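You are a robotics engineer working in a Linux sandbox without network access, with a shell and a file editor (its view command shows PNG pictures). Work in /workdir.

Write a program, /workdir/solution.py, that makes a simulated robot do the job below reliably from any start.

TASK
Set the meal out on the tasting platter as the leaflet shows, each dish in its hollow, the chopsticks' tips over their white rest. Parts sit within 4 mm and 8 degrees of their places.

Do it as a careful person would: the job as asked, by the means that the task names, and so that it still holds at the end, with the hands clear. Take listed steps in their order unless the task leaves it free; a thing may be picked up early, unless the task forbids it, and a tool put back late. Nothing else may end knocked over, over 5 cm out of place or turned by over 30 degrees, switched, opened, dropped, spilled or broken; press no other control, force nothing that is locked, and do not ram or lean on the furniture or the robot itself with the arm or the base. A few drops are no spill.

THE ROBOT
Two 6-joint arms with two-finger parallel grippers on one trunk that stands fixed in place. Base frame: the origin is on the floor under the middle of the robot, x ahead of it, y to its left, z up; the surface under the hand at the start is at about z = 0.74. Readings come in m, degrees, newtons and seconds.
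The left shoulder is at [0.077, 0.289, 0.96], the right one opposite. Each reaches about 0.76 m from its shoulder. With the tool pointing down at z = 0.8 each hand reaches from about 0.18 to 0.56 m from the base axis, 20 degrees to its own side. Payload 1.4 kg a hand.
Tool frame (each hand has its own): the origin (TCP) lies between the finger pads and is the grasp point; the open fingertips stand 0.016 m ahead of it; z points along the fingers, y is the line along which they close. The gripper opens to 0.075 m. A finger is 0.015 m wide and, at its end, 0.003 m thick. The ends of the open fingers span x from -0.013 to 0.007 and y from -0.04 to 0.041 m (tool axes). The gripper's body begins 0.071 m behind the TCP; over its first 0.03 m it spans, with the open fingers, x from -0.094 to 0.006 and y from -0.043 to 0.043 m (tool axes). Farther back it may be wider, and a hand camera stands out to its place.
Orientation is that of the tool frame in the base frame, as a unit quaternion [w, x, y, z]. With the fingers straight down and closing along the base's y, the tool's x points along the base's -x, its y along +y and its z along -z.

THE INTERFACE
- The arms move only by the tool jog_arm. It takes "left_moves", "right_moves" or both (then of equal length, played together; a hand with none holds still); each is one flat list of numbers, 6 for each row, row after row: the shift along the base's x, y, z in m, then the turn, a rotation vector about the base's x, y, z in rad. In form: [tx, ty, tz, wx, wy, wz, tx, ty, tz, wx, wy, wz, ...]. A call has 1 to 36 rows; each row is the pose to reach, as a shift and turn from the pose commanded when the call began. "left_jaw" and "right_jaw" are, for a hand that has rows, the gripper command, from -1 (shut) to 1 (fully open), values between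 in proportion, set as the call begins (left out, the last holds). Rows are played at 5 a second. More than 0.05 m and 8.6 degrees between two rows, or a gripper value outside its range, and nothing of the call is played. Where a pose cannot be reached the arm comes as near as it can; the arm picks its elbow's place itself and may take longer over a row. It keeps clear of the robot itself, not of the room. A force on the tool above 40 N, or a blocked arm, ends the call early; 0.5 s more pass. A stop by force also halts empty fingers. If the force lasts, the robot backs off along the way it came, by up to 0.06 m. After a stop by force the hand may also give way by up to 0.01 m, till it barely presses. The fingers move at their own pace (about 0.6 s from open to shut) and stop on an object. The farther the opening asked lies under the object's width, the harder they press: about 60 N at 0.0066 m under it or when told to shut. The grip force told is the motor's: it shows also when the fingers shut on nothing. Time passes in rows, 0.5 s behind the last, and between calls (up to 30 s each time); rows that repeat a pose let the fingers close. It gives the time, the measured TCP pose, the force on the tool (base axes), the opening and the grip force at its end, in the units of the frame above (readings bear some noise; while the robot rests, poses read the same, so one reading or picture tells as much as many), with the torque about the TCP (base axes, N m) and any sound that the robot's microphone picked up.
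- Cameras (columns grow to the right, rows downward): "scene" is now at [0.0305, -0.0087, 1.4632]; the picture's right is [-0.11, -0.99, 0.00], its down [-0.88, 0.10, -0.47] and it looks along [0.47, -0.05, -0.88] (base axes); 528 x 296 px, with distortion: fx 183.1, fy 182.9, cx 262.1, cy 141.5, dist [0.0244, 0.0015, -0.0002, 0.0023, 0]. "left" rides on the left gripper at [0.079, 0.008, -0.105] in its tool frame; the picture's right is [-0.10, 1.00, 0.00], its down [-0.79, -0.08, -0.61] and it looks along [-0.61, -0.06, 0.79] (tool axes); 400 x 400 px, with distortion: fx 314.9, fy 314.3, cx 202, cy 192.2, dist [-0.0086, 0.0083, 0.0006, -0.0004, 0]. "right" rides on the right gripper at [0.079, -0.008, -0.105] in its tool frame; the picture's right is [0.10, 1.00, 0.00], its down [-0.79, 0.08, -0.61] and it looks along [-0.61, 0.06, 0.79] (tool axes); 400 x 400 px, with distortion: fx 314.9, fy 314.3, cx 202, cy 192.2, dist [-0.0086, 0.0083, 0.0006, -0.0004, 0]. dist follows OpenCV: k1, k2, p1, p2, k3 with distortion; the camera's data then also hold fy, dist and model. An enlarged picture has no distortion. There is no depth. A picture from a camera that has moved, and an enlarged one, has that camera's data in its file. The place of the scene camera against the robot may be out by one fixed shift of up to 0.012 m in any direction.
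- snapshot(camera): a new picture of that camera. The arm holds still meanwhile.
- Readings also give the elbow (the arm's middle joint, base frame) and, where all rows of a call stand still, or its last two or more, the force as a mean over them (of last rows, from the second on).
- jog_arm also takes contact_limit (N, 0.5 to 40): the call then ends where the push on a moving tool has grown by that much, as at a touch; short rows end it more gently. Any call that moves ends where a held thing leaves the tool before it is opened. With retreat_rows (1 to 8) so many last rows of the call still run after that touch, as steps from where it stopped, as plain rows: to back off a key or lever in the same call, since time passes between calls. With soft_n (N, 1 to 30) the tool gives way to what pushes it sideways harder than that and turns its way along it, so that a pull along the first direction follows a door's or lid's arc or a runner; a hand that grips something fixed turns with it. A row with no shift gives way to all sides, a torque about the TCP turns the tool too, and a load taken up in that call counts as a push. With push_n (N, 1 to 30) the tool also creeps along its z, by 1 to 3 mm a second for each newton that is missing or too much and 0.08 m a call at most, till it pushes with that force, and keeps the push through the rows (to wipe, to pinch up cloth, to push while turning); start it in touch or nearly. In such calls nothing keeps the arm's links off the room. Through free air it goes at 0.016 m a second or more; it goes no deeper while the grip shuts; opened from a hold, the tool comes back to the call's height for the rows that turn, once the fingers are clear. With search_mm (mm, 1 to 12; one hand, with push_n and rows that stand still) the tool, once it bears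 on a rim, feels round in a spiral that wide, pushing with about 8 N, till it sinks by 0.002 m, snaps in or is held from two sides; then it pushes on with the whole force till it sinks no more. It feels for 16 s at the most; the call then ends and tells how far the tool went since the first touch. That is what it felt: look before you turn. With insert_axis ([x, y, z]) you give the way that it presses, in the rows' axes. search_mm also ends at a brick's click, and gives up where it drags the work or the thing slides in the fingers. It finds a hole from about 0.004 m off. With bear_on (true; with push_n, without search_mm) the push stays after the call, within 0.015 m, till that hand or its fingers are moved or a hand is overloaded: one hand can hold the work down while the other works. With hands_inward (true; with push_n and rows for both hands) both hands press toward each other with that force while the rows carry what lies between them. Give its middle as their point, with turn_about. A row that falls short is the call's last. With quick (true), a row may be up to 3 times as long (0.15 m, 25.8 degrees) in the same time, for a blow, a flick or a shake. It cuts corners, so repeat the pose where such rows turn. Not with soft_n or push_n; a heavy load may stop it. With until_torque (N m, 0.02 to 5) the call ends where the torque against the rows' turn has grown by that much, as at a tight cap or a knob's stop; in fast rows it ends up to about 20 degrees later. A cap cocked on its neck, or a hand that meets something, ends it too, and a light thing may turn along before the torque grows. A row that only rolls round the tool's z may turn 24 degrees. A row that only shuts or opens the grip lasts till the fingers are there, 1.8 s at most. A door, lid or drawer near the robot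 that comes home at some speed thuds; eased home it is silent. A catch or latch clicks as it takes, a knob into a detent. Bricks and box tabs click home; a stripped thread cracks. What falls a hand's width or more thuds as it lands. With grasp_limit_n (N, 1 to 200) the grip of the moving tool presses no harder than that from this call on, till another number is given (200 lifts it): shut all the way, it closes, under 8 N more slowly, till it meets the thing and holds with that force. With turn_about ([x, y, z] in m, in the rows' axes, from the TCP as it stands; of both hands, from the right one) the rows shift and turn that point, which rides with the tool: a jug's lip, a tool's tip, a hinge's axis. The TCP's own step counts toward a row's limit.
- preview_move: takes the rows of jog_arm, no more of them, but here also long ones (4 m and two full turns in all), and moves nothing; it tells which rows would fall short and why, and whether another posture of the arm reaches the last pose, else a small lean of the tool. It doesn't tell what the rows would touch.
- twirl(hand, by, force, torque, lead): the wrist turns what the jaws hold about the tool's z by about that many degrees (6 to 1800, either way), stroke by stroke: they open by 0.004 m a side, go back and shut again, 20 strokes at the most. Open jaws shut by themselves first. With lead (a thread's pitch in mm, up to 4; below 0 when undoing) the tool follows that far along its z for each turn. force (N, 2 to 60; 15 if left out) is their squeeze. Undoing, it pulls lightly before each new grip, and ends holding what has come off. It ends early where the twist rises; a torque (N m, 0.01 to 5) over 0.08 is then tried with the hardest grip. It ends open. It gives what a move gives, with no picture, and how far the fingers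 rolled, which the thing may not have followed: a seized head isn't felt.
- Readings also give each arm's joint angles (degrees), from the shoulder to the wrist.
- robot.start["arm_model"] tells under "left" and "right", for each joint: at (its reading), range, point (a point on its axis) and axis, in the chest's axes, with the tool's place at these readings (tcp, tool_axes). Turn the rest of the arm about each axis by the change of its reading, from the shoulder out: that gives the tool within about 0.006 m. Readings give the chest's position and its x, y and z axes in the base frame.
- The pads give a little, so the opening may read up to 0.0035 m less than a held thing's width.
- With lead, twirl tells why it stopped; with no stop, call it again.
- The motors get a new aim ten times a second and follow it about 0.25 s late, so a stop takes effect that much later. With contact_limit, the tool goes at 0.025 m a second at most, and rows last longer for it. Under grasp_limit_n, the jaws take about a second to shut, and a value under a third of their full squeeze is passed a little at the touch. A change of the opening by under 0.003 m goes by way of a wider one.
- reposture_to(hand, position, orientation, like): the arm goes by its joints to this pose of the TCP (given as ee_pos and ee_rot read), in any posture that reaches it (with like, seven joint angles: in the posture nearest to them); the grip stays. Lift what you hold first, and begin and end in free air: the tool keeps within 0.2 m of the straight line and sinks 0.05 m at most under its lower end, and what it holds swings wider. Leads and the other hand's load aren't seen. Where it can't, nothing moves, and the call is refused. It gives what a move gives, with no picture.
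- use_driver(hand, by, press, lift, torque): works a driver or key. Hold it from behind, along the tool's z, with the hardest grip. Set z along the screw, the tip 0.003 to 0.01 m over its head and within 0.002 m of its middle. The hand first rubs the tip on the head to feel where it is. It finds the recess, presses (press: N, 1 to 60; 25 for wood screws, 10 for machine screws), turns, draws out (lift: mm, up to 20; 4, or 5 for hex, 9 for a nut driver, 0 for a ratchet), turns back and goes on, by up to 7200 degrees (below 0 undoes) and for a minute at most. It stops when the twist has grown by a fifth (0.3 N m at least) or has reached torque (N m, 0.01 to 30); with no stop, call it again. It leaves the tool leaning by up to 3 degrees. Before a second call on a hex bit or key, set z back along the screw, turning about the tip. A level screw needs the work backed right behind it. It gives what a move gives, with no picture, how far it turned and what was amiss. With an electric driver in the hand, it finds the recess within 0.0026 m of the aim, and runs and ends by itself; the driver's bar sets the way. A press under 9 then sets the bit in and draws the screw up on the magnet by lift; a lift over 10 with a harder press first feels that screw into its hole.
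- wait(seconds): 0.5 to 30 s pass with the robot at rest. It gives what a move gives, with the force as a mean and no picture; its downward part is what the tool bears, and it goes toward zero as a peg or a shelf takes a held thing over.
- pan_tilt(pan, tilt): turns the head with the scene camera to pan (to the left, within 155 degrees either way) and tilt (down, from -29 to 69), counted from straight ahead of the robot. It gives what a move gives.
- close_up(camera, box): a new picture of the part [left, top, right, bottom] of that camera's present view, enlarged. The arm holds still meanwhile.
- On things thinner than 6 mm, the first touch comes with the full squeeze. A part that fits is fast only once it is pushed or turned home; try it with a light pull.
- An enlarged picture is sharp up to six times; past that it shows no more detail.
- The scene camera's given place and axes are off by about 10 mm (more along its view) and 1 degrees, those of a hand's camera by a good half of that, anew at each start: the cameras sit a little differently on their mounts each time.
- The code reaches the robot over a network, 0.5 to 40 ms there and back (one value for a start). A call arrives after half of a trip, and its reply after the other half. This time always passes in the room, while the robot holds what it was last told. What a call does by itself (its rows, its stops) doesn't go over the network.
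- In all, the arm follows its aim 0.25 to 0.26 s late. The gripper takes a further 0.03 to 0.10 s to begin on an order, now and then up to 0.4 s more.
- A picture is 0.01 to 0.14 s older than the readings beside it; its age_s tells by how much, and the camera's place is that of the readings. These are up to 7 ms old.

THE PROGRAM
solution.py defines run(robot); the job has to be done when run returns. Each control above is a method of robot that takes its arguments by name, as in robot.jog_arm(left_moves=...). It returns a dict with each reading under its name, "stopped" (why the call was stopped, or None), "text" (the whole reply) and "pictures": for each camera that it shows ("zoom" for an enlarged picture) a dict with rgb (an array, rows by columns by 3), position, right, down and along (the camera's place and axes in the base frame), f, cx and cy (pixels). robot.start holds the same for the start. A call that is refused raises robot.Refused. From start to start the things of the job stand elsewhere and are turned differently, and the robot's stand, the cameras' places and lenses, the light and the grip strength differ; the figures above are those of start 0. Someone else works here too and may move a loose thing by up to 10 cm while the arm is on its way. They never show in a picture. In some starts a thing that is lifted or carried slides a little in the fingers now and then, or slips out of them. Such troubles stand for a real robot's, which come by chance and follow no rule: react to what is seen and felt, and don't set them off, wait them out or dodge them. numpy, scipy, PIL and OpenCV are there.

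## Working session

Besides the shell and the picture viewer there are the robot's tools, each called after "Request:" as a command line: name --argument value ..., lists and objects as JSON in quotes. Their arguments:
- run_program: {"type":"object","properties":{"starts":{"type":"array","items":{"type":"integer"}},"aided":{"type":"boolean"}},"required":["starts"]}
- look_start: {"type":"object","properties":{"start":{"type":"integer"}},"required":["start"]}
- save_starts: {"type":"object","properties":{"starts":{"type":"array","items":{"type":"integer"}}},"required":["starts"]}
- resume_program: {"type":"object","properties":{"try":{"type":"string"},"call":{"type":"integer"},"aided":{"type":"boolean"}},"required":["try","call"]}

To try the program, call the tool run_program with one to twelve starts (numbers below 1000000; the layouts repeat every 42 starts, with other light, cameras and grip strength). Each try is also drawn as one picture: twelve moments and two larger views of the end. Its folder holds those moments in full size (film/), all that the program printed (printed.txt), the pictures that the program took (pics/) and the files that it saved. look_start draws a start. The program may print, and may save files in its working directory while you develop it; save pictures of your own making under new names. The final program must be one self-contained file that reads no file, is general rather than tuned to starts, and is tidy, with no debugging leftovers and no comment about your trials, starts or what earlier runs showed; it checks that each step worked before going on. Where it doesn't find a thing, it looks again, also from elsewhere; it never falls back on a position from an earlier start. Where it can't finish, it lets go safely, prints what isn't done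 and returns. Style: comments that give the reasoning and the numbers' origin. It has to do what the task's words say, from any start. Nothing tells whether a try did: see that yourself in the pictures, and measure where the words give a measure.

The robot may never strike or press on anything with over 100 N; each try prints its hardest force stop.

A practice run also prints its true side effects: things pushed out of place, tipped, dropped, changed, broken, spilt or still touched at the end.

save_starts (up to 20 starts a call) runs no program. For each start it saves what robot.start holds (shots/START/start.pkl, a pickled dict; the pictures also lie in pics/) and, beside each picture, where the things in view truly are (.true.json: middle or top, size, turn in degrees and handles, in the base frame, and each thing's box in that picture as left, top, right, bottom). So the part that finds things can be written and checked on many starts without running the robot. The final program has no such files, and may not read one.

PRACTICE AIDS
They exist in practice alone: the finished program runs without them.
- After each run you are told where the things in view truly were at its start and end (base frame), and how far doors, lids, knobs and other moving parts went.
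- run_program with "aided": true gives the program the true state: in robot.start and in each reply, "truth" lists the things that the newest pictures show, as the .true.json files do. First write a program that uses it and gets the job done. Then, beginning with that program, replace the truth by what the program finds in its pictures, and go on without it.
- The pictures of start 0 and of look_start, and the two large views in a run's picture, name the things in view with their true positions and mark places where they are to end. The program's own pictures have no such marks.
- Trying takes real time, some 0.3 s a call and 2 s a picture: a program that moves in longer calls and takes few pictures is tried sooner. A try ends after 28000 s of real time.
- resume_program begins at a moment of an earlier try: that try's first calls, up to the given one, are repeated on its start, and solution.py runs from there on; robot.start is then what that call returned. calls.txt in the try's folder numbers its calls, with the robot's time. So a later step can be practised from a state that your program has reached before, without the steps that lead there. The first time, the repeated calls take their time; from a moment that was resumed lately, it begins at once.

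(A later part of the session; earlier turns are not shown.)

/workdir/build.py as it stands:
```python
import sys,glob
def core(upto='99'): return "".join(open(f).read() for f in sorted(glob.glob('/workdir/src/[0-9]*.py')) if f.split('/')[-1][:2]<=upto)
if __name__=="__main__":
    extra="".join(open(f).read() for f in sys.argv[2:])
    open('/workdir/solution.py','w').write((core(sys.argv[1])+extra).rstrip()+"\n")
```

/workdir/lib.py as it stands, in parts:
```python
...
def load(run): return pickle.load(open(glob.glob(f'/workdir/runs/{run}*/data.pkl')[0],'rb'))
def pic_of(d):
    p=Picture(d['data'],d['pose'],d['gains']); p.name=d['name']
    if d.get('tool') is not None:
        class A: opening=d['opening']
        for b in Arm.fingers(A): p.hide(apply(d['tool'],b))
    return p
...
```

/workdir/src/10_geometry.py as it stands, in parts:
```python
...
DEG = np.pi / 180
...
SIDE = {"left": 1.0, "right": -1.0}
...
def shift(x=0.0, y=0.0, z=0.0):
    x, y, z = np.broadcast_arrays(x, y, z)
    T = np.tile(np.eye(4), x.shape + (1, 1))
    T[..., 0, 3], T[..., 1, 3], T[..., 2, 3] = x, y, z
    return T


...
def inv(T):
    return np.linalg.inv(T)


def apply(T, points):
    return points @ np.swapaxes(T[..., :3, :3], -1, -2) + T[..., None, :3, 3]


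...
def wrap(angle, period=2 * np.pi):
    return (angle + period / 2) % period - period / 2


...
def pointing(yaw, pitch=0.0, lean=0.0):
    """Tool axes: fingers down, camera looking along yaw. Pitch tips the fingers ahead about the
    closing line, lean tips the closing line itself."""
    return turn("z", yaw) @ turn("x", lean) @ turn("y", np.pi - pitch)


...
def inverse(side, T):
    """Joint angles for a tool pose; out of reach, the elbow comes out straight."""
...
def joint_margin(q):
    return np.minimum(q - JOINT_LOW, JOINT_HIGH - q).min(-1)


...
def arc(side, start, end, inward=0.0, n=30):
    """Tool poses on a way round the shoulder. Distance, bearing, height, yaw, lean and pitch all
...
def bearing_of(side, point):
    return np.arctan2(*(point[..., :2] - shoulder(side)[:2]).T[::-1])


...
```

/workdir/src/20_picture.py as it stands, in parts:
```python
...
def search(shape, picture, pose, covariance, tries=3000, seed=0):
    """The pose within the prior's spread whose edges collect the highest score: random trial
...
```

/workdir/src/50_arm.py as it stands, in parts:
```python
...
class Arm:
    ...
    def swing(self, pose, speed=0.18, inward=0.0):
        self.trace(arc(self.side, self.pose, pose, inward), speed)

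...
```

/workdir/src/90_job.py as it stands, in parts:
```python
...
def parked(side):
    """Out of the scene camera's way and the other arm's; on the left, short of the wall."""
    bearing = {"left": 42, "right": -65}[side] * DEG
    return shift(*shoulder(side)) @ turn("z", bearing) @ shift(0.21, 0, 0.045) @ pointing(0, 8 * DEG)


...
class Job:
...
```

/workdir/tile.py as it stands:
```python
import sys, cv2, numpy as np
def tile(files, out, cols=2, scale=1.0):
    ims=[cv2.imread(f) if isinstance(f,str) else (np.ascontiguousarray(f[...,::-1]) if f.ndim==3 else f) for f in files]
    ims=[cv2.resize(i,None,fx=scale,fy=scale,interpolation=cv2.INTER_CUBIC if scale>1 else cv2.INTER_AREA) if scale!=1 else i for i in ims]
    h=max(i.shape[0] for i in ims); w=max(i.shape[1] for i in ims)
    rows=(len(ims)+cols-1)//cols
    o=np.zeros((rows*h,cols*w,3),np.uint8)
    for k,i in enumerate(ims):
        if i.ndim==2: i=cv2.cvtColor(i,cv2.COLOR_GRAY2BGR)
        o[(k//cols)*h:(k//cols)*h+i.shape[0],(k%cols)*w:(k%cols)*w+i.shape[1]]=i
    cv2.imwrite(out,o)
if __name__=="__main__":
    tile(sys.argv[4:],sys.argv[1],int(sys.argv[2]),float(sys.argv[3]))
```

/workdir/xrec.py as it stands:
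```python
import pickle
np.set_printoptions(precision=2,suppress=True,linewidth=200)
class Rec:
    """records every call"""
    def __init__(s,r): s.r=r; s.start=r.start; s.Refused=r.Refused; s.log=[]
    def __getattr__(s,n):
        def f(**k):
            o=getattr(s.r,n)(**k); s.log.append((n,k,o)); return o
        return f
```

View /workdir/runs/013_start6/film.png

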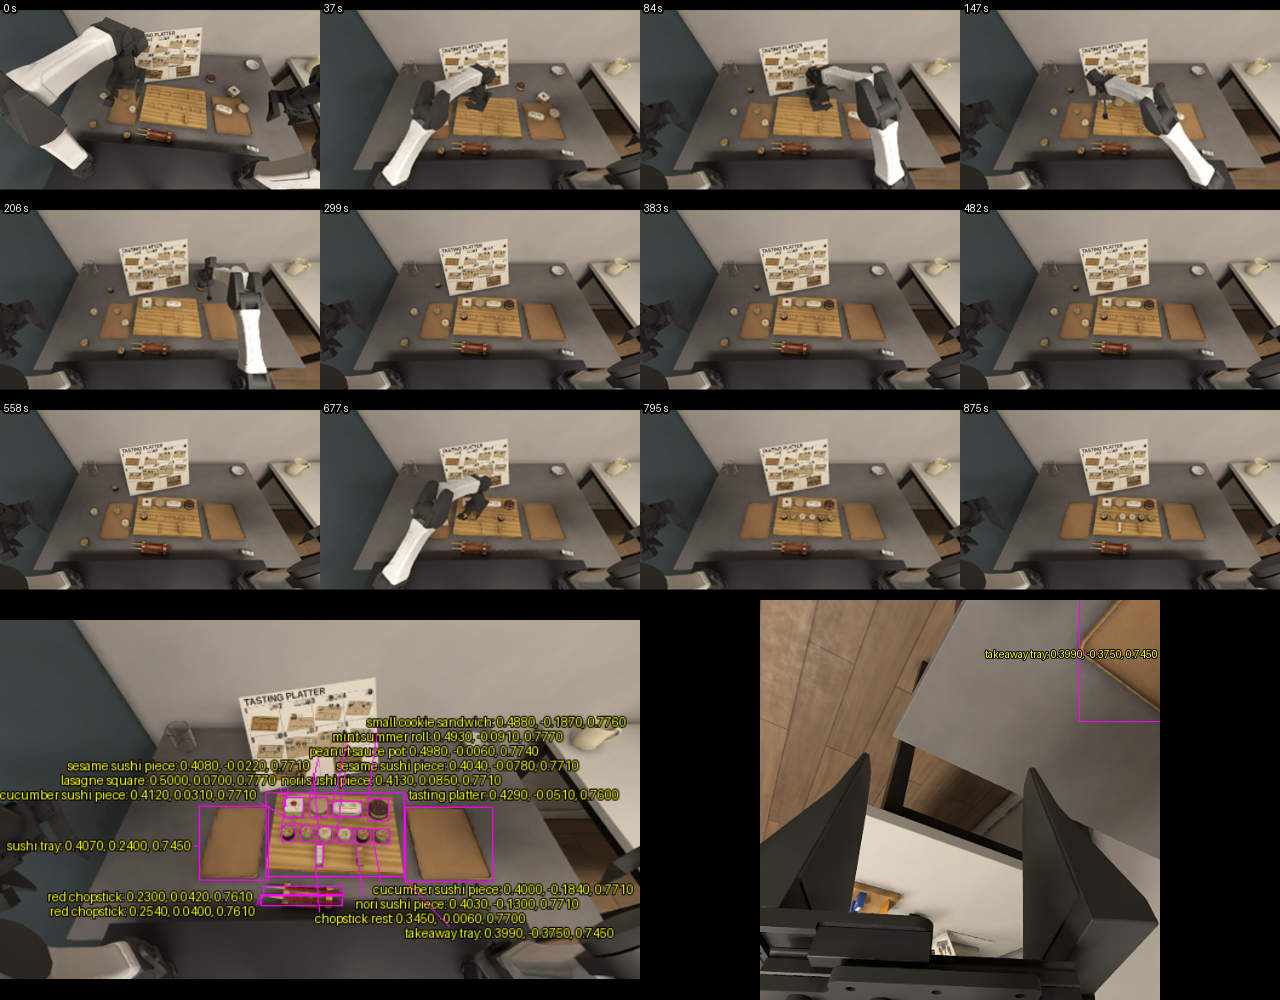

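```bash
cd /workdir; cat > x4.py <<'E'
def run(robot):
    import time
    job=Job(robot); R=[]; t0=time.time()
    rng=np.random.default_rng(int(abs(robot.start['left_ee_pos'][0])*1e5))
    for side,arm in job.arms.items(): arm.swing(parked(side))
    while len(R)<330 and time.time()-t0<420:
        side=['left','right'][rng.integers(2)]; arm=job.arms[side]
        y=SIDE[side]*rng.uniform(-0.15,0.55); z=rng.choice([0.765,0.78,0.81,0.85,0.9],p=[.4,.2,.2,.1,.1])
        b=bearing_of(side,np.array([0.25,y,z])); yaw=b+rng.uniform(-115,115)*DEG; pitch=rng.choice([0,0,rng.uniform(-40,50)])*DEG; lean=rng.choice([0,0,rng.uniform(-30,30)])*DEG
        xs=np.arange(0.36,0.10,-0.02)
        aims=shift(xs,y,z)@pointing(yaw,pitch,lean); ok=joint_margin(inverse(side,aims))>0
        idx=np.nonzero(ok)[0]
        if len(idx)<4 or xs[idx[-1]]>0.25: continue
        aims=aims[idx[0]:idx[-1]+1]; xs=xs[idx[0]:idx[-1]+1]
        top=aims[0].copy(); top[2,3]=0.95
        lead=arc(side,arm.aim,top,n=4)[1:]
        al=np.concatenate([lead,aims])
        rows=np.c_[al[:,:3,3]-arm.aim[:3,3],Rotation.from_matrix(al[:,:3,:3]@arm.aim[:3,:3].T).as_rotvec()]
        try: r=robot.preview_move(**{side+'_moves':rows.ravel().tolist()}); text=r['text']
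        except robot.Refused as e: text='REFUSED '+str(e)
        R.append(dict(side=side,y=y,z=z,yaw=yaw,pitch=pitch,lean=lean,xs=xs,text=text))
    pickle.dump(R,open('prev.pkl','wb')); print(len(R),time.time()-t0)
E
python3 build.py 90 xrec.py x4.py
```

```text
(no output)
```

Request:
run_program --starts '[1,3]' --aided true

```text
start 1: the program ran to its end; ended at 14 s after 332 calls; force stops 0; side effects: none; picture: runs/017_start1/film.png
truly, at the start (base frame, m): tasting platter middle [0.471, 0.057, 0.76], turned -85.0 degrees; nori sushi piece middle [0.516, 0.338, 0.756], turned -40.0 degrees; cucumber sushi piece middle [0.464, 0.412, 0.756], turned 31.0 degrees; sesame sushi piece middle [0.614, 0.364, 0.752], turned 50.0 degrees; sesame sushi piece middle [0.276, 0.283, 0.752], turned -40.0 degrees; nori sushi piece middle [0.316, 0.478, 0.752], turned 35.0 degrees; cucumber sushi piece middle [0.25, 0.377, 0.752], turned -102.0 degrees; lasagne square middle [0.449, -0.216, 0.762], turned 104.0 degrees; peanut sauce pot middle [0.359, -0.331, 0.76], turned -66.0 degrees; mint summer roll middle [0.636, -0.23, 0.758], turned -160.0 degrees; small cookie sandwich middle [0.571, -0.426, 0.757], turned -3.0 degrees; chopstick rest middle [0.24, -0.062, 0.751], turned -170.0 degrees; red chopstick middle [0.277, 0.062, 0.761], turned -90.0 degrees; red chopstick middle [0.301, 0.062, 0.761], turned -90.0 degrees; chopstick holder middle [0.289, 0.047, 0.751], turned -90.0 degrees; sushi tray middle [0.45, 0.36, 0.745], turned -90.0 degrees
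truly, at the end (base frame, m): tasting platter middle [0.471, 0.057, 0.76], turned -85.0 degrees; nori sushi piece middle [0.516, 0.338, 0.756], turned -40.0 degrees; cucumber sushi piece middle [0.464, 0.412, 0.756], turned 31.0 degrees; sesame sushi piece middle [0.614, 0.364, 0.752], turned 50.0 degrees; sesame sushi piece middle [0.276, 0.283, 0.752], turned -40.0 degrees; nori sushi piece middle [0.316, 0.478, 0.752], turned 35.0 degrees; cucumber sushi piece middle [0.25, 0.377, 0.752], turned -102.0 degrees; lasagne square middle [0.449, -0.216, 0.762], turned 104.0 degrees; peanut sauce pot middle [0.359, -0.331, 0.76], turned -66.0 degrees; mint summer roll middle [0.636, -0.23, 0.758], turned -160.0 degrees; small cookie sandwich middle [0.571, -0.426, 0.757], turned -3.0 degrees; chopstick rest middle [0.24, -0.062, 0.751], turned -170.0 degrees; red chopstick middle [0.277, 0.062, 0.761], turned -90.0 degrees; red chopstick middle [0.301, 0.062, 0.761], turned -90.0 degrees; sushi tray middle [0.45, 0.36, 0.745], turned -90.0 degrees
330 150.42480540275574

start 3: the program ran to its end; ended at 14 s after 332 calls; force stops 0; side effects: none; picture: runs/017_start3/film.png
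truly, at the start (base frame, m): tasting platter middle [0.489, -0.007, 0.76], turned -93.0 degrees; nori sushi piece middle [0.447, 0.479, 0.752], turned -106.0 degrees; cucumber sushi piece middle [0.291, 0.432, 0.752], turned 8.0 degrees; sesame sushi piece middle [0.537, 0.439, 0.752], turned -179.0 degrees; sesame sushi piece middle [0.366, 0.31, 0.756], turned -27.0 degrees; nori sushi piece middle [0.613, 0.292, 0.752], turned 6.0 degrees; cucumber sushi piece middle [0.65, 0.395, 0.752], turned -53.0 degrees; lasagne square middle [0.359, -0.449, 0.758], turned 99.0 degrees; peanut sauce pot middle [0.471, -0.488, 0.756], turned 150.0 degrees; mint summer roll middle [0.603, -0.267, 0.759], turned 131.0 degrees; small cookie sandwich middle [0.474, -0.343, 0.761], turned 177.0 degrees; chopstick rest middle [0.32, -0.103, 0.751], turned -27.0 degrees; red chopstick middle [0.292, 0.077, 0.761], turned -94.0 degrees; red chopstick middle [0.316, 0.076, 0.761], turned -94.0 degrees; takeaway tray middle [0.448, -0.322, 0.745], turned -91.0 degrees; sushi tray middle [0.435, 0.298, 0.745], turned -88.0 degrees
truly, at the end (base frame, m): tasting platter middle [0.489, -0.007, 0.76], turned -93.0 degrees; nori sushi piece middle [0.447, 0.479, 0.752], turned -106.0 degrees; cucumber sushi piece middle [0.291, 0.432, 0.752], turned 8.0 degrees; sesame sushi piece middle [0.537, 0.439, 0.752], turned -179.0 degrees; sesame sushi piece middle [0.366, 0.31, 0.756], turned -27.0 degrees; nori sushi piece middle [0.613, 0.292, 0.752], turned 6.0 degrees; cucumber sushi piece middle [0.65, 0.395, 0.752], turned -53.0 degrees; lasagne square middle [0.359, -0.449, 0.758], turned 99.0 degrees; peanut sauce pot middle [0.471, -0.488, 0.756], turned 150.0 degrees; mint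 summer roll middle [0.603, -0.267, 0.759], turned 131.0 degrees; small cookie sandwich middle [0.474, -0.343, 0.761], turned 177.0 degrees; chopstick rest middle [0.32, -0.103, 0.751], turned -27.0 degrees; red chopstick middle [0.292, 0.077, 0.761], turned -94.0 degrees; red chopstick middle [0.316, 0.076, 0.761], turned -94.0 degrees; sushi tray middle [0.435, 0.298, 0.745], turned -88.0 degrees; takeaway tray middle [0.448, -0.322, 0.745], turned -91.0 degrees
330 147.99775552749634
```

```bash
cd /workdir; cat > v2.py <<'E'
from lib import *
import re,collections
R=sum([pickle.load(open(f,'rb')) for f in glob.glob('runs/017*/prev.pkl')],[])
C=collections.Counter(); S=[]
for r in R:
    t=r['text']; m=re.search(r'short: row ([\d, ]+) \(row (\d+): (.*?); short by ([\d.]+) m and ([\d.]+) deg',t)
    C[m.group(3) if m else t[:60]]+=1
    r['m']=m
    if m:
        rows=[int(v) for v in m.group(1).split(',')]; r['rows']=rows; r['why']=m.group(3); r['d']=float(m.group(4)); r['a']=float(m.group(5))
if __name__=='__main__':
    print(C)
    for r in R[:25]: print(r['side'][0],'%.2f %.3f yaw %4.0f p %3.0f l %3.0f'%(r['y'],r['z'],r['yaw']/DEG,r['pitch']/DEG,r['lean']/DEG),r['xs'][[0,-1]],r['text'][23:150])
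E
python3 v2.py
```

```text
Counter({"the arm would meet the robot's body": 406, 'joint 4 at its end (1 is at the shoulder)': 148, 'every row is in reach': 55, 'joint 6 at its end (1 is at the shoulder)': 48, 'joint 4, 6 at its end (1 is at the shoulder)': 3})
r -0.08 0.900 yaw   -8 p   0 l   0 [0.36 0.12] 
r 0.05 0.765 yaw   46 p   0 l   0 [0.36 0.12] hort: row 3, 4, 12, 13, 14, 15, 16 (row 3: joint 4 at its end (1 is at the shoulder); short by 0.071 m and 9.0 degrees; no clea
r -0.45 0.780 yaw  -35 p   0 l   6 [0.36 0.12] hort: row 15, 16 (row 15: the arm would meet the robot's body; short by 0.015 m and 0.0 degrees; no clear posture reaches the l
r -0.39 0.780 yaw    7 p   0 l   0 [0.36 0.14] hort: row 14, 15 (row 14: the arm would meet the robot's body; short by 0.018 m and 0.0 degrees; no clear posture reaches the l
l -0.07 0.765 yaw -144 p  44 l   2 [0.36 0.12] ort: row 3, 4, 5, 6, 7, 8, 9, 10, 11, 12, 13, 14, 15, 16 (row 3: joint 4 at its end (1 is at the shoulder); short by 0.149 m an
r -0.26 0.780 yaw   43 p   3 l   0 [0.36 0.16] hort: row 12, 13, 14 (row 12: the arm would meet the robot's body; short by 0.015 m and 0.0 degrees; no clear posture reaches t
l -0.00 0.810 yaw -172 p   0 l   0 [0.3  0.12] ort: row 3, 4, 5, 6, 7, 8, 9, 10, 11, 12, 13 (row 3: joint 6 at its end (1 is at the shoulder); short by 0.077 m and 107.0 degr
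r 0.09 0.850 yaw  124 p   6 l -17 [0.36 0.12] hort: row 3, 4, 5, 6, 7, 8, 9, 10, 11, 12, 13, 14, 15, 16 (row 3: joint 4, 6 at its end (1 is at the shoulder); short by 0.155 
r -0.16 0.810 yaw  -24 p   0 l   0 [0.36 0.12] hort: row 13, 14, 15, 16 (row 13: the arm would meet the robot's body; short by 0.015 m and 0.0 degrees; no clear posture reach
l -0.01 0.850 yaw  -47 p   0 l   0 [0.36 0.12] ort: row 3, 13, 14, 15, 16 (row 3: joint 4 at its end (1 is at the shoulder); short by 0.022 m and 3.0 degrees; no clear postur
r 0.10 0.780 yaw   61 p   0 l   0 [0.32 0.12] hort: row 3, 4, 10, 11, 12, 13, 14 (row 3: joint 4 at its end (1 is at the shoulder); short by 0.122 m and 16.0 degrees; no cle
r -0.11 0.765 yaw  -45 p  19 l   0 [0.36 0.16] hort: row 9, 10, 11, 12, 13, 14 (row 9: the arm would meet the robot's body; short by 0.014 m and 0.0 degrees; no clear posture
r -0.14 0.810 yaw   -6 p   0 l  -9 [0.36 0.12] hort: row 14, 15, 16 (row 14: the arm would meet the robot's body; short by 0.016 m and 0.0 degrees; no clear posture reaches t
l 0.50 0.765 yaw   31 p   0 l   0 [0.36 0.12] 
r -0.52 0.765 yaw -143 p   0 l  25 [0.36 0.12] hort: row 16 (row 16: the arm would meet the robot's body; short by 0.018 m and 0.0 degrees; no clear posture reaches the last 
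l 0.52 0.765 yaw  109 p   0 l   0 [0.36 0.12] 
l -0.12 0.810 yaw -160 p  20 l   0 [0.34 0.12] ort: row 3, 4, 5, 6, 7, 8, 9, 10, 11, 12, 13, 14, 15 (row 3: joint 4 at its end (1 is at the shoulder); short by 0.155 m and 16
r 0.11 0.810 yaw   17 p   0 l   0 [0.32 0.12] hort: row 3, 4, 11, 12, 13, 14 (row 3: joint 4 at its end (1 is at the shoulder); short by 0.115 m and 10.0 degrees; no clear p
l 0.41 0.765 yaw  -67 p   0 l   0 [0.36 0.18] ort: row 11, 12, 13 (row 11: the arm would meet the robot's body; short by 0.005 m and 0.0 degrees; no clear posture reaches th
r -0.42 0.765 yaw  -48 p   0 l   0 [0.36 0.12] hort: row 13, 14, 15, 16 (row 13: the arm would meet the robot's body; short by 0.008 m and 0.0 degrees; no clear posture reach
r -0.02 0.810 yaw  153 p   0 l   0 [0.36 0.12] hort: row 3, 4, 5, 6, 7, 8, 9, 10, 11, 12, 13, 14, 15, 16 (row 3: joint 6 at its end (1 is at the shoulder); short by 0.1 m and
r -0.21 0.810 yaw  -20 p   0 l   0 [0.36 0.12] hort: row 13, 14, 15, 16 (row 13: the arm would meet the robot's body; short by 0.01 m and 0.0 degrees; no clear posture reache
r 0.08 0.780 yaw    2 p   0 l -11 [0.32 0.12] hort: row 3, 4, 12, 13, 14 (row 3: joint 4 at its end (1 is at the shoulder); short by 0.194 m and 15.0 degrees; no clear postu
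r -0.11 0.850 yaw   78 p  11 l   0 [0.36 0.12] hort: row 12, 13, 14, 15, 16 (row 12: the arm would meet the robot's body; short by 0.009 m and 0.0 degrees; no clear posture r
r -0.14 0.780 yaw  -15 p   0 l  21 [0.36 0.18] hort: row 13 (row 13: the arm would meet the robot's body; short by 0.011 m and 0.0 degrees; no clear posture reaches the last 
```

```bash
cd /workdir; cat > v3.py <<'E'
from v2 import *
from scipy.optimize import least_squares
S=[r for r in R if r['m'] and 'body' in r['why'] and r['rows'][0]>4 and r['a']<0.5 and r['d']<0.03]
P=np.array([shift(r['xs'][r['rows'][0]-4],r['y'],r['z'])@pointing(r['yaw'],r['pitch'],r['lean']) for r in S]); d=np.array([r['d'] for r in S]); sg=np.array([SIDE[r['side']] for r in S])
Q=np.array([inverse(r['side'],p) for r,p in zip(S,P)])
print(len(S))
if __name__=='__main__':
  # simple look: boundary for pitch 0 lean 0 by yaw
  ims=[]
  for z in (0.765,0.78,0.81,0.85,0.9):
    m=[i for i,r in enumerate(S) if r['z']==z and r['pitch']==0 and r['lean']==0]
    print(z,' '.join('%d/%.2f:%d'%(wrap(S[i]['yaw'])/DEG,S[i]['y'],(P[i,0,3]+d[i])*1e3) for i in sorted(m,key=lambda i:wrap(S[i]['yaw']))))
E
python3 v3.py
```

```text
406
0.765 -137/-0.04:274 -131/-0.44:242 -125/0.09:268 -125/0.13:268 -124/-0.04:268 -120/-0.38:264 -117/-0.32:262 -114/-0.40:246 -104/-0.31:246 -86/0.25:228 -76/-0.33:225 -75/-0.42:224 -66/0.41:224 -63/-0.12:221 -61/-0.23:221 -60/-0.18:220 -60/0.39:222 -57/-0.20:219 -57/-0.41:207 -56/0.17:219 -48/-0.42:187 -39/-0.35:207 -32/-0.15:201 -31/-0.38:199 -31/0.26:201 -28/-0.29:198 -27/0.33:199 -26/-0.02:196 -26/0.09:197 -24/-0.28:197 -16/0.31:195 -16/0.38:188 -11/-0.50:154 -8/-0.15:179 -8/0.26:202 -6/0.29:204 -3/-0.35:199 0/-0.02:172 1/0.19:179 4/0.24:197 6/0.07:177 6/0.35:199 7/-0.11:178 10/-0.41:181 11/-0.34:194 17/-0.34:189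 20/-0.40:192 23/0.30:199 28/-0.05:199 29/0.17:199 40/0.39:207 42/-0.23:210 46/0.19:212 48/-0.46:215 61/0.47:138 61/0.23:220 63/0.24:222 65/-0.07:223 66/-0.08:224 68/0.44:159 71/-0.36:225 72/0.14:224 75/-0.30:225 78/-0.29:226 87/0.28:226 87/0.43:226 89/-0.16:227 93/0.23:233 96/-0.26:237 99/-0.20:240 104/-0.29:246 104/-0.11:246 105/0.01:248 106/0.36:249 113/-0.13:257 114/-0.21:257 158/0.48:205
0.78 -87/0.37:226 -83/0.17:228 -70/-0.24:224 -64/0.21:223 -61/0.06:221 -59/0.50:197 -57/0.24:219 -55/0.17:219 -51/0.21:217 -47/0.23:214 -43/-0.40:202 -37/0.49:192 -35/-0.38:204 -35/0.10:205 -35/-0.32:203 -29/0.33:200 -17/-0.27:189 -15/-0.41:177 -13/-0.43:169 -5/0.48:177 7/-0.39:177 12/-0.29:199 22/-0.00:193 25/-0.33:197 26/0.36:197 33/0.29:202 38/0.23:207 46/0.02:211 53/-0.01:217 62/-0.35:223 66/-0.34:224 77/-0.16:226 83/-0.20:226 86/0.29:226 90/0.41:226 93/-0.30:232 96/-0.26:237 125/0.47:212 153/0.46:257
0.81 -156/-0.48:194 -129/0.25:259 -108/0.02:244 -107/-0.42:223 -104/0.01:240 -103/-0.37:239 -94/-0.31:228 -75/0.42:223 -71/0.41:222 -59/0.17:217 -54/-0.07:215 -51/-0.04:214 -43/0.09:209 -42/0.50:167 -38/0.01:205 -24/-0.16:194 -20/0.48:190 -19/-0.21:189 -19/0.44:189 -18/0.15:189 5/0.21:176 16/-0.02:187 17/-0.03:188 18/0.16:188 20/-0.18:190 32/-0.35:200 36/0.15:204 44/0.39:209 49/-0.09:213 54/0.18:215 56/-0.00:216 59/-0.26:218 61/0.37:218 64/0.40:219 72/0.30:221 78/-0.44:223 79/0.21:223 79/0.24:223 86/0.29:223 93/-0.04:228 94/-0.29:228 101/0.26:237 103/-0.33:239 110/0.37:245 119/0.42:229 139/0.46:214 149/0.45:253
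0.85 -145/-0.43:210 -132/0.07:213 -71/0.42:208 -64/0.28:205 -64/0.10:205 -62/-0.08:205 -48/0.37:200 -35/0.43:194 -35/-0.28:194 -21/0.30:196 -13/0.01:180 -13/-0.27:212 -12/0.13:181 4/-0.19:174 9/0.07:178 13/-0.46:180 17/0.27:203 26/0.26:189 37/0.01:195 38/-0.02:196
0.9 -105/-0.31:194 -76/-0.27:188 -67/-0.39:157 -41/-0.29:165 17/0.25:150 18/0.32:208 25/-0.39:150 34/0.22:159 42/-0.39:159 69/-0.34:184 73/-0.19:136
```

```bash
cd /workdir; cat > v4.py <<'E'
from v3 import *
names='X0 Y0 Z0 Z1 SR SZ ax az aL ar bz0 bz1 br cx cz cr fx fz fr'.split()
p0=np.array([0.16,0.38,0.88,0.90,0.09,0.97,-0.044,-0.095,0.045,0.035,-0.10,-0.22,0.045,0.085,-0.12,0.02,-0.03,-0.04,0.02])
def spheres(p):
    X0,Y0,Z0,Z1,SR,SZ,ax,az,aL,ar,bz0,bz1,br,cx,cz,cr,fx,fz,fr=p
    return np.array([(ax,y,az,ar) for y in np.linspace(-aL,aL,5)]+[(-0.044,0,z,br) for z in np.linspace(bz0,bz1,7)]+[(cx,0,cz,cr)]+[(fx,s*0.05,fz,fr) for s in(-1,1)])
def room(p,P,parts=False):
    X0,Y0,Z0,Z1,SR,SZ=p[:6]; s=spheres(p); c=apply(P,s[:,:3]); x,y,z=c[...,0],np.abs(c[...,1]),c[...,2]
    def sd(*d):
        d=np.stack(d,-1); return np.linalg.norm(np.maximum(d,0),axis=-1)+np.minimum(d.max(-1),0)
    a=sd(x-X0,y-Y0,np.maximum(Z0-z,z-Z1)); b=sd(np.hypot(x-0.06,y-0.3)-SR,np.maximum(Z1-z,z-SZ))
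    D=np.concatenate([a-s[:,3],b-s[:,3]],-1)
    return (D.min(-1),D.argmin(-1)) if parts else D.min(-1)
best=None; rng=np.random.default_rng(0)
for it in range(40):
    q=p0+(it>0)*rng.normal(size=len(p0))*0.015
    f=least_squares(lambda p:np.r_[(room(p,P)+d)/0.002,(p-p0)/0.04],q,loss='soft_l1')
    if best is None or f.cost<best.cost: best=f
p=best.x; print(best.cost,dict(zip(names,p.round(3))))
r,k=room(p,P,True); e=(r+d)*1e3; print('rms',e.std(),np.percentile(e,[0,1,5,25,50,75,95,99,100])); print(np.bincount(k))
for i in np.argsort(-np.abs(e))[:25]: print(S[i]['side'][0],P[i,:3,3],'yaw %4.0f p %3.0f l %3.0f'%(wrap(S[i]['yaw'])/DEG,S[i]['pitch']/DEG,S[i]['lean']/DEG),(Q[i]/DEG).round(),'e %.0f'%e[i],k[i])
E
python3 v4.py
```

```text
406
387.3292926251472 {'X0': np.float64(0.169), 'Y0': np.float64(0.456), 'Z0': np.float64(0.789), 'Z1': np.float64(0.895), 'SR': np.float64(0.075), 'SZ': np.float64(1.038), 'ax': np.float64(-0.086), 'az': np.float64(-0.071), 'aL': np.float64(0.053), 'ar': np.float64(0.005), 'bz0': np.float64(-0.071), 'bz1': np.float64(-0.371), 'br': np.float64(0.04), 'cx': np.float64(0.089), 'cz': np.float64(-0.127), 'cr': np.float64(0.005), 'fx': np.float64(-0.005), 'fz': np.float64(-0.044), 'fr': np.float64(0.01)}
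rms 4.332983178127623 [-12.23 -11.13  -6.49  -1.71   0.     1.72   9.02  12.51  19.56]
[ 31   0   0   0  29  14   6   2   0   0   0   0  55 108 127   0   0   0   0   0   0   2   0   0   0   0   0  20   4   8]
l [0.18 0.32 0.85] yaw   55 p  11 l  10 [  3. -20. 151.  50. -15. -51.] e 20 14
r [ 0.12 -0.44  0.85] yaw  -64 p   0 l  26 [-86.   1. 140.  50. -24. -25.] e 16 5
l [0.16 0.47 0.85] yaw  153 p   0 l  10 [ 71.   2. 134.  53.  -1. -82.] e 15 14
l [0.18 0.26 0.77] yaw   -8 p   0 l   0 [-15.   5. 159.  17.  -0.  -7.] e 15 12
r [ 0.12 -0.42  0.9 ] yaw   51 p  -8 l   0 [-33. -33. 148.  66.   8. -84.] e 13 29
l [0.24 0.45 0.77] yaw  127 p  -7 l -23 [ 60.  12. 162. -12.  15. -68.] e -12 6
l [0.18 0.3  0.85] yaw  -22 p   0 l   0 [ -5. -18. 150.  48.   0.  17.] e -12 27
l [0.18 0.35 0.77] yaw    6 p   0 l   0 [ 20.   6. 158.  17.   0.  13.] e 12 12
r [ 0.18 -0.35  0.77] yaw   -3 p   0 l   0 [-19.   5. 158.  17.  -0. -16.] e 12 12
l [0.2  0.09 0.85] yaw  -50 p   0 l  20 [-66.  17. 118.  50. -19. -17.] e -12 13
r [ 0.26 -0.11  0.77] yaw  -45 p  19 l   0 [ 46.  21. 133.  26.  19.  91.] e 12 12
l [0.18 0.5  0.78] yaw  -60 p   0 l   0 [ 49.   9. 147.  24.   0. 109.] e 11 5
l [0.16 0.13 0.85] yaw  -13 p   0 l   0 [-52.  -0. 136.  44.  -0. -39.] e 11 13
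r [ 0.16 -0.41  0.78] yaw  -16 p   0 l   0 [-41.   4. 153.  23.  -0. -25.] e 11 5
r [ 0.2  -0.11  0.85] yaw  -65 p   0 l  20 [ 50. -21. 155.  27.   8. 114.] e -11 13
l [0.2  0.07 0.85] yaw  -42 p   0 l  16 [-64.  21. 112.  53. -15. -23.] e -11 13
r [ 0.18 -0.48  0.85] yaw   48 p -33 l   0 [-22.  10. 140.  43.  31. -66.] e -11 14
l [0.18 0.23 0.9 ] yaw  -37 p   0 l  -6 [-26. -16. 137.  60.   6.  11.] e -11 27
r [ 0.16 -0.52  0.77] yaw  -98 p  40 l   0 [-54.   9. 165. -24.  27.  37.] e -11 6
r [ 0.2  -0.41  0.77] yaw  -57 p   0 l   0 [-42.  14. 147.  20.   0.  15.] e -11 13
l [0.12 0.18 0.9 ] yaw   -7 p  33 l   0 [-87. -40. 150.  64. -33. -78.] e 10 29
r [ 0.16 -0.46  0.85] yaw   13 p   0 l   0 [-46.  -7. 142.  45.  -0. -59.] e 10 14
r [0.16 0.01 0.85] yaw  -13 p   0 l   0 [ 65.  20. 112.  48.   0.  78.] e 10 13
l [0.18 0.37 0.85] yaw  -48 p   0 l   0 [ 13. -20. 151.  48.   0.  62.] e 10 13
r [ 0.26 -0.07  0.77] yaw  -42 p  23 l   0 [ 53.  26. 125.  30.  23.  95.] e 10 12
```

```bash
cd /workdir; cat > v4.py <<'E'
from v3 import *
names='X0 Y0 Z0 Z1 SR SZ  ax0 ax1 ay az0 az1   bx0 bx1 by bz0 bz1  cx0 cx1 cy cz0 cz1 m'.split()
p0=np.array([0.16,0.40,0.88,0.90,0.09,1.0, -0.088,0.001,0.056,-0.14,-0.07, -0.06,0.008,0.05,-0.07,-0.02, -0.08,-0.01,0.035,-0.28,-0.14,0.011])
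def sd(d): return np.linalg.norm(np.maximum(d,0),axis=-1)+np.minimum(d.max(-1),0)
Pi=inv(P)
def room(p,Pi,parts=False):
    X0,Y0,Z0,Z1,SR,SZ=p[:6]
    edge=[(X0,y*Y0,z) for y in np.linspace(-1,1,81) for z in (Z0,Z1)]+[(x*X0,s*Y0,z) for x in np.linspace(0.2,0.95,12) for s in(-1,1) for z in (Z0,Z1)]
    sh=[(0.06+SR*np.cos(a),s*0.3+SR*np.sin(a),z) for a in np.linspace(-2,2,15) for s in(-1,1) for z in (Z1,(Z1+SZ)/2,SZ)]
    c=apply(Pi,np.array(edge+sh)); D=[]
    for x0,x1,y,z0,z1 in p[6:21].reshape(3,5):
        dd=sd(np.abs(c-((x0+x1)/2,0,(z0+z1)/2))-((x1-x0)/2,y,(z1-z0)/2)); D+=[dd[:,:len(edge)].min(1),dd[:,len(edge):].min(1)]
    D=np.array(D).T-0.03
    return (D.min(-1),D.argmin(-1)) if parts else D.min(-1)
p0[[0,1,4]]-=0.019
best=None; rng=np.random.default_rng(0)
for it in range(8):
    q=p0+(it>0)*rng.normal(size=len(p0))*0.008
    f=least_squares(lambda p:np.r_[(room(p,Pi)+d)/0.002,(p-p0)/0.04],q,loss='soft_l1',max_nfev=25)
    print(round(f.cost),end=' ',flush=True)
    if best is None or f.cost<best.cost: best=f
p=best.x; print(best.cost,' '.join('%s=%.3f'%v for v in zip(names,p)))
r,k=room(p,Pi,True); e=(r+d)*1e3; print('rms',e.std(),np.percentile(e,[0,1,5,25,50,75,95,99,100])); print(np.bincount(k))
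for i in np.argsort(-np.abs(e))[:16]: print(S[i]['side'][0],P[i,:3,3],'yaw %4.0f p %3.0f l %3.0f'%(wrap(S[i]['yaw'])/DEG,S[i]['pitch']/DEG,S[i]['lean']/DEG),(Q[i]/DEG).round(),'e %.0f'%e[i],k[i])
E
time python3 v4.py
```

```text
406
449 271 341 288 311 425 224 296 224.15858050926687 X0=0.137 Y0=0.424 Z0=0.817 Z1=0.852 SR=0.042 SZ=0.970 ax0=-0.091 ax1=0.005 ay=0.060 az0=-0.077 az1=-0.050 bx0=-0.022 bx1=0.005 by=0.042 bz0=-0.070 bz1=0.029 cx0=-0.080 cx1=0.096 cy=0.013 cz0=-0.133 cz1=-0.117 m=0.011
rms 3.3198971344669466 [-16.68 -13.25  -5.42  -1.02   0.02   0.9    4.3    7.71  25.66]
[264   8  68   0  39  27]
l [0.2  0.32 0.9 ] yaw   18 p   0 l   0 [ 11. -17. 137.  60.  -0.  -7.] e 26 5
l [0.2  0.43 0.85] yaw   42 p  33 l   4 [ 36. -37. 163.  21.  -7.  -3.] e -17 5
r [ 0.18 -0.34  0.9 ] yaw  -23 p  -2 l   0 [-21. -18. 138.  62.  -0.   2.] e 15 2
r [ 0.12 -0.44  0.85] yaw  -64 p   0 l  26 [-86.   1. 140.  50. -24. -25.] e -14 2
l [0.12 0.47 0.77] yaw   61 p   0 l   0 [ 69.  14. 147.  20.   0.   7.] e 14 2
l [0.18 0.3  0.85] yaw  -22 p   0 l   0 [ -5. -18. 150.  48.   0.  17.] e -14 5
l [0.18 0.36 0.78] yaw   27 p   0 l   0 [ 26.   2. 156.  23.  -0.  -0.] e -14 5
r [ 0.24 -0.38  0.77] yaw   33 p  41 l   0 [-46.   6. 163.   0. -40. -75.] e -13 4
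l [0.2  0.08 0.85] yaw -126 p  36 l  -2 [-43.   3. 135.  39.  36.  81.] e -12 2
r [ 0.18 -0.29  0.78] yaw   12 p   0 l   0 [  8.  -1. 158.  22.  -0.  -4.] e -12 5
l [0.2  0.29 0.77] yaw   -7 p   0 l   0 [ -6.   8. 155.  17.   0.   1.] e -11 5
l [0.18 0.24 0.77] yaw    4 p   0 l   0 [-19.   5. 158.  17.  -0. -23.] e 9 5
r [ 0.2  -0.32  0.78] yaw  -35 p   0 l   0 [-15.   3. 155.  23.   0.  20.] e -8 5
r [ 0.2  -0.11  0.85] yaw  -65 p   0 l  20 [ 50. -21. 155.  27.   8. 114.] e 8 2
r [ 0.18 -0.27  0.78] yaw  -18 p   0 l   0 [  6.  -1. 159.  23.   0.  24.] e -7 5
l [0.16 0.5  0.81] yaw  -43 p   0 l   0 [ 53.   3. 144.  33.   0.  95.] e -7 0
real	4m45.079s
user	4m0.514s
sys	0m38.867s
```

```bash
cd /workdir; cat > v4.py <<'E'
from v3 import *
names='X0 Y0 Z1 SR SZ  ax0 ax1 ay az0 az1 cx cz fy'.split()
p0=np.array([0.171,0.45,0.88,0.06,1.0, -0.088,0.001,0.056,-0.14,-0.06, 0.09,-0.125,0.045])
def sd(*d):
    d=np.stack(d,-1); return np.linalg.norm(np.maximum(d,0),axis=-1)+np.minimum(d.max(-1),0)
def room(p,P,parts=False):
    X0,Y0,Z1,SR,SZ,ax0,ax1,ay,az0,az1,cx,cz,fy=p
    pts=np.array([(x,y,z) for x in(ax0,ax1) for y in(-ay,ay) for z in np.linspace(az0,az1,6)]+[(0.003,s*fy,z) for s in(-1,1) for z in (0.016,-0.02)]+[(cx,0,cz)])
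    c=apply(P,pts); x,y,z=c[...,0],np.abs(c[...,1]),c[...,2]
    a=sd(x-X0,y-Y0,z-Z1)[:,:-1].min(1); b=sd(np.hypot(x-0.06,y-0.3)-SR,z-SZ).min(1)
    D=np.c_[a,b]
    return (D.min(-1),D.argmin(-1)) if parts else D.min(-1)
best=None; rng=np.random.default_rng(0); w=np.where(P[:,2,3]<0.82,1,0.5)
def res(p):
    e=(room(p,P)+d)/0.002*w; return np.r_[np.where(e>0,2*e,e),(p-p0)/0.04]
for it in range(12):
    q=p0+(it>0)*rng.normal(size=len(p0))*0.008
    f=least_squares(res,q,loss='soft_l1',max_nfev=40)
    if best is None or f.cost<best.cost: best=f
p=best.x; print(best.cost,' '.join('%s=%.3f'%v for v in zip(names,p)))
r,k=room(p,P,True); e=(r+d)*1e3; print('rms',e.std(),np.percentile(e,[0,1,5,25,50,75,95,99,100])); print(np.bincount(k))
for i in np.argsort(-e)[:14]: print(S[i]['side'][0],P[i,:3,3],'yaw %4.0f p %3.0f l %3.0f'%(wrap(S[i]['yaw'])/DEG,S[i]['pitch']/DEG,S[i]['lean']/DEG),(Q[i]/DEG).round(),'e %.0f'%e[i],k[i])
E
time python3 v4.py
```

```text
406
1414.7366085160559 X0=0.171 Y0=0.474 Z1=0.914 SR=0.084 SZ=1.019 ax0=-0.086 ax1=0.002 ay=0.056 az0=-0.213 az1=-0.053 cx=0.075 cz=-0.101 fy=0.034
rms 11.500525905551221 [-37.32 -24.11 -16.21  -5.42  -1.36   0.46  15.69  50.51  70.72]
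[379  27]
r [0.26 0.04 0.77] yaw   -6 p  11 l   0 [ 58.  40. 101.  34.  10.  63.] e 71 0
l [0.26 0.01 0.77] yaw  -11 p  11 l   0 [-54.  33. 114.  25.  -7. -42.] e 63 0
l [0.28 0.13 0.77] yaw  -11 p  20 l  -1 [-38.  16. 142.   3.  -8. -26.] e 61 0
l [0.24 0.43 0.77] yaw  -13 p   0 l  27 [ 12.  15. 154.  -2. -25.  28.] e 55 0
l [0.3  0.11 0.81] yaw   11 p  36 l   0 [-49.  11. 139.  10. -31. -54.] e 51 0
l [ 0.3  -0.04  0.77] yaw    2 p  32 l   0 [-61.  38. 107.  19. -28. -59.] e 46 0
r [ 0.24 -0.47  0.77] yaw  -59 p   0 l  21 [-57.  25. 133.  21. -21.   2.] e 46 0
l [ 0.28 -0.04  0.77] yaw   34 p  19 l   0 [-59.  42.  96.  42. -19. -93.] e 42 0
l [ 0.3  -0.13  0.77] yaw  -18 p  27 l   0 [-64.  50.  83.  27. -19. -43.] e 37 0
r [ 0.3  -0.46  0.77] yaw  -13 p  38 l   0 [-40.  14. 156. -25. -17. -22.] e 36 0
r [0.26 0.12 0.81] yaw   40 p  42 l  18 [ 63.  29. 121. -16.   3.  29.] e 31 0
r [ 0.26 -0.07  0.77] yaw  -42 p  23 l   0 [ 53.  26. 125.  30.  23.  95.] e 29 0
r [ 0.26 -0.11  0.77] yaw  -45 p  19 l   0 [ 46.  21. 133.  26.  19.  91.] e 28 0
r [ 0.24 -0.15  0.77] yaw  -45 p  13 l   0 [ 39.  15. 143.  21.  13.  83.] e 27 0
real	0m34.931s
user	0m27.078s
sys	0m7.263s
```

```bash
cd /workdir; sed -i 's/a=sd(x-X0,y-Y0,z-Z1)\[:,:-1\].min(1)/a=sd(x-X0,y-Y0,z-Z1).min(1)/; s/\[(cx,0,cz)\])/[(cx,s*0.015,cz) for s in(-1,1)]+[(0.04,0,cz)])/; s/0.09,-0.125,0.045/0.096,-0.117,0.045/; s/-0.14,-0.06,/-0.12,-0.05,/' v4.py; time python3 v4.py
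```

```text
406
471.6936499977714 X0=0.172 Y0=0.467 Z1=0.900 SR=0.068 SZ=1.055 ax0=-0.087 ax1=0.001 ay=0.056 az0=-0.069 az1=-0.048 cx=0.083 cz=-0.136 fy=0.036
rms 4.465128484037077 [-13.18 -12.21  -8.7   -2.61  -0.83   0.43   5.93  13.72  22.25]
[382  24]
r [ 0.22 -0.44  0.77] yaw -131 p   0 l   0 [-53.  13. 148.  19.   0.  79.] e 22 0
l [0.18 0.5  0.78] yaw  -60 p   0 l   0 [ 49.   9. 147.  24.   0. 109.] e 21 0
l [0.24 0.45 0.77] yaw  127 p  -7 l -23 [ 60.  12. 162. -12.  15. -68.] e 18 0
r [ 0.22 -0.3   0.85] yaw  -10 p   1 l   0 [ -1.  -9. 143.  44.   0.   9.] e 15 1
r [ 0.24 -0.23  0.9 ] yaw   10 p  27 l   0 [ 24. -33. 148.  39.   6.  12.] e 14 1
r [ 0.2  -0.27  0.85] yaw  -13 p   0 l   0 [  7. -12. 146.  46.   0.  20.] e 13 1
l [0.2  0.07 0.85] yaw -133 p   0 l   0 [-67.  10. 124.  45.   0.  66.] e 12 0
l [0.18 0.24 0.77] yaw    4 p   0 l   0 [-19.   5. 158.  17.  -0. -23.] e 12 1
l [0.14 0.45 0.77] yaw   48 p  -0 l   0 [ 59.  12. 149.  19.  -0.  11.] e 12 0
l [0.2  0.21 0.85] yaw -132 p  -2 l   0 [-49. -17. 150.  47.  -2.  83.] e 10 0
r [ 0.16 -0.51  0.78] yaw   31 p   5 l -12 [-57.   3. 155.   9.  -5. -88.] e 10 0
l [0.22 0.42 0.81] yaw  119 p   0 l   0 [ 50.   2. 145.  33.  -0. -70.] e 9 0
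l [0.18 0.32 0.81] yaw   16 p   0 l  23 [ -9.   1. 150.  38. -20. -27.] e 9 0
r [ 0.2  -0.43  0.85] yaw -145 p   0 l   0 [-57. -10. 145.  45.   0.  88.] e 9 0
real	0m23.497s
user	0m19.686s
sys	0m3.778s
```

```bash
cd /workdir; cat > v1.py <<'E'
from lib import *
ims=[]
for run,i in (('013_start15',0),('013_start4',-1)):
    D=load(run); d=[d for d in D if d['tag']=='pano'][i]; p=pic_of(d)
    im=np.uint8(np.clip(p.raw*p.__dict__.get('g',1)*d['gains']*1.6,0,255)); print(im.shape); ims.append(im)
tile(ims,'my/a.png',1)
for st in range(20):
    import json
    T={}
    for f in glob.glob(f'shots/{st}/pics/*.true.json'):
        for t in json.load(open(f))['things']: T[t['name'],tuple(t['centre'])]=t
    print(st,[(t['centre'][:2],t['yaw']) for t in T.values() if t['name'] in('red chopstick','chopstick rest','tasting platter')])
E
python3 v1.py
```

```text
(487, 1353, 3)
(503, 1363, 3)
0 [([0.504, -0.111], -92.0), ([0.289, -0.26], 171.0), ([0.298, -0.024], -83.0), ([0.322, -0.02], -83.0)]
1 [([0.471, 0.057], -85.0), ([0.24, -0.062], -170.0), ([0.277, 0.062], -90.0), ([0.301, 0.062], -90.0)]
2 [([0.555, -0.003], -90.0), ([0.346, -0.179], 115.0), ([0.316, 0.055], -85.0), ([0.339, 0.057], -85.0)]
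3 [([0.489, -0.007], -93.0), ([0.32, -0.103], -27.0), ([0.292, 0.077], -94.0), ([0.316, 0.076], -94.0)]
4 [([0.518, -0.097], -90.0), ([0.334, -0.513], 4.0), ([0.304, -0.155], -76.0), ([0.328, -0.149], -76.0)]
5 [([0.501, 0.004], -91.0), ([0.257, -0.09], 160.0), ([0.277, 0.062], -69.0), ([0.299, 0.07], -69.0)]
6 [([0.429, -0.051], -93.0), ([0.216, -0.441], 168.0), ([0.23, 0.042], -96.0), ([0.254, 0.04], -96.0)]
7 [([0.512, -0.106], -90.0), ([0.331, -0.244], -113.0), ([0.299, -0.071], -85.0), ([0.322, -0.069], -85.0)]
8 [([0.425, -0.011], -85.0), ([0.226, -0.372], -150.0), ([0.199, 0.12], -79.0), ([0.222, 0.124], -79.0)]
9 [([0.519, -0.077], 90.0), ([0.305, -0.205], -35.0), ([0.296, -0.045], -84.0), ([0.319, -0.042], -84.0)]
10 [([0.447, -0.06], -88.0), ([0.272, -0.052], 122.0), ([0.223, 0.097], -98.0), ([0.247, 0.094], -98.0)]
11 [([0.476, 0.066], -90.0), ([0.255, -0.21], -35.0), ([0.276, 0.026], -90.0), ([0.3, 0.026], -90.0)]
12 [([0.489, 0.117], -90.0), ([0.239, 0.017], 7.0), ([0.31, 0.075], -91.0), ([0.334, 0.074], -91.0)]
13 [([0.549, 0.021], -88.0), ([0.388, -0.136], -10.0), ([0.306, 0.086], -95.0), ([0.329, 0.084], -95.0)]
14 [([0.503, -0.035], -90.0), ([0.301, -0.19], 24.0), ([0.319, -0.011], -94.0), ([0.343, -0.013], -94.0)]
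15 [([0.46, -0.065], 94.0), ([0.262, -0.303], 120.0), ([0.256, -0.053], -88.0), ([0.28, -0.052], -88.0)]
16 [([0.41, 0.0], -90.0), ([0.219, -0.221], -112.0), ([0.205, 0.045], -87.0), ([0.229, 0.046], -87.0)]
17 [([0.5, -0.052], -89.0), ([0.262, -0.187], -4.0), ([0.284, -0.029], -81.0), ([0.307, -0.025], -81.0)]
18 [([0.446, 0.059], -91.0), ([0.249, -0.115], -39.0), ([0.213, 0.114], -104.0), ([0.236, 0.108], -104.0)]
19 [([0.44, 0.101], -92.0), ([0.233, -0.031], 177.0), ([0.244, 0.12], -95.0), ([0.268, 0.118], -95.0)]
```

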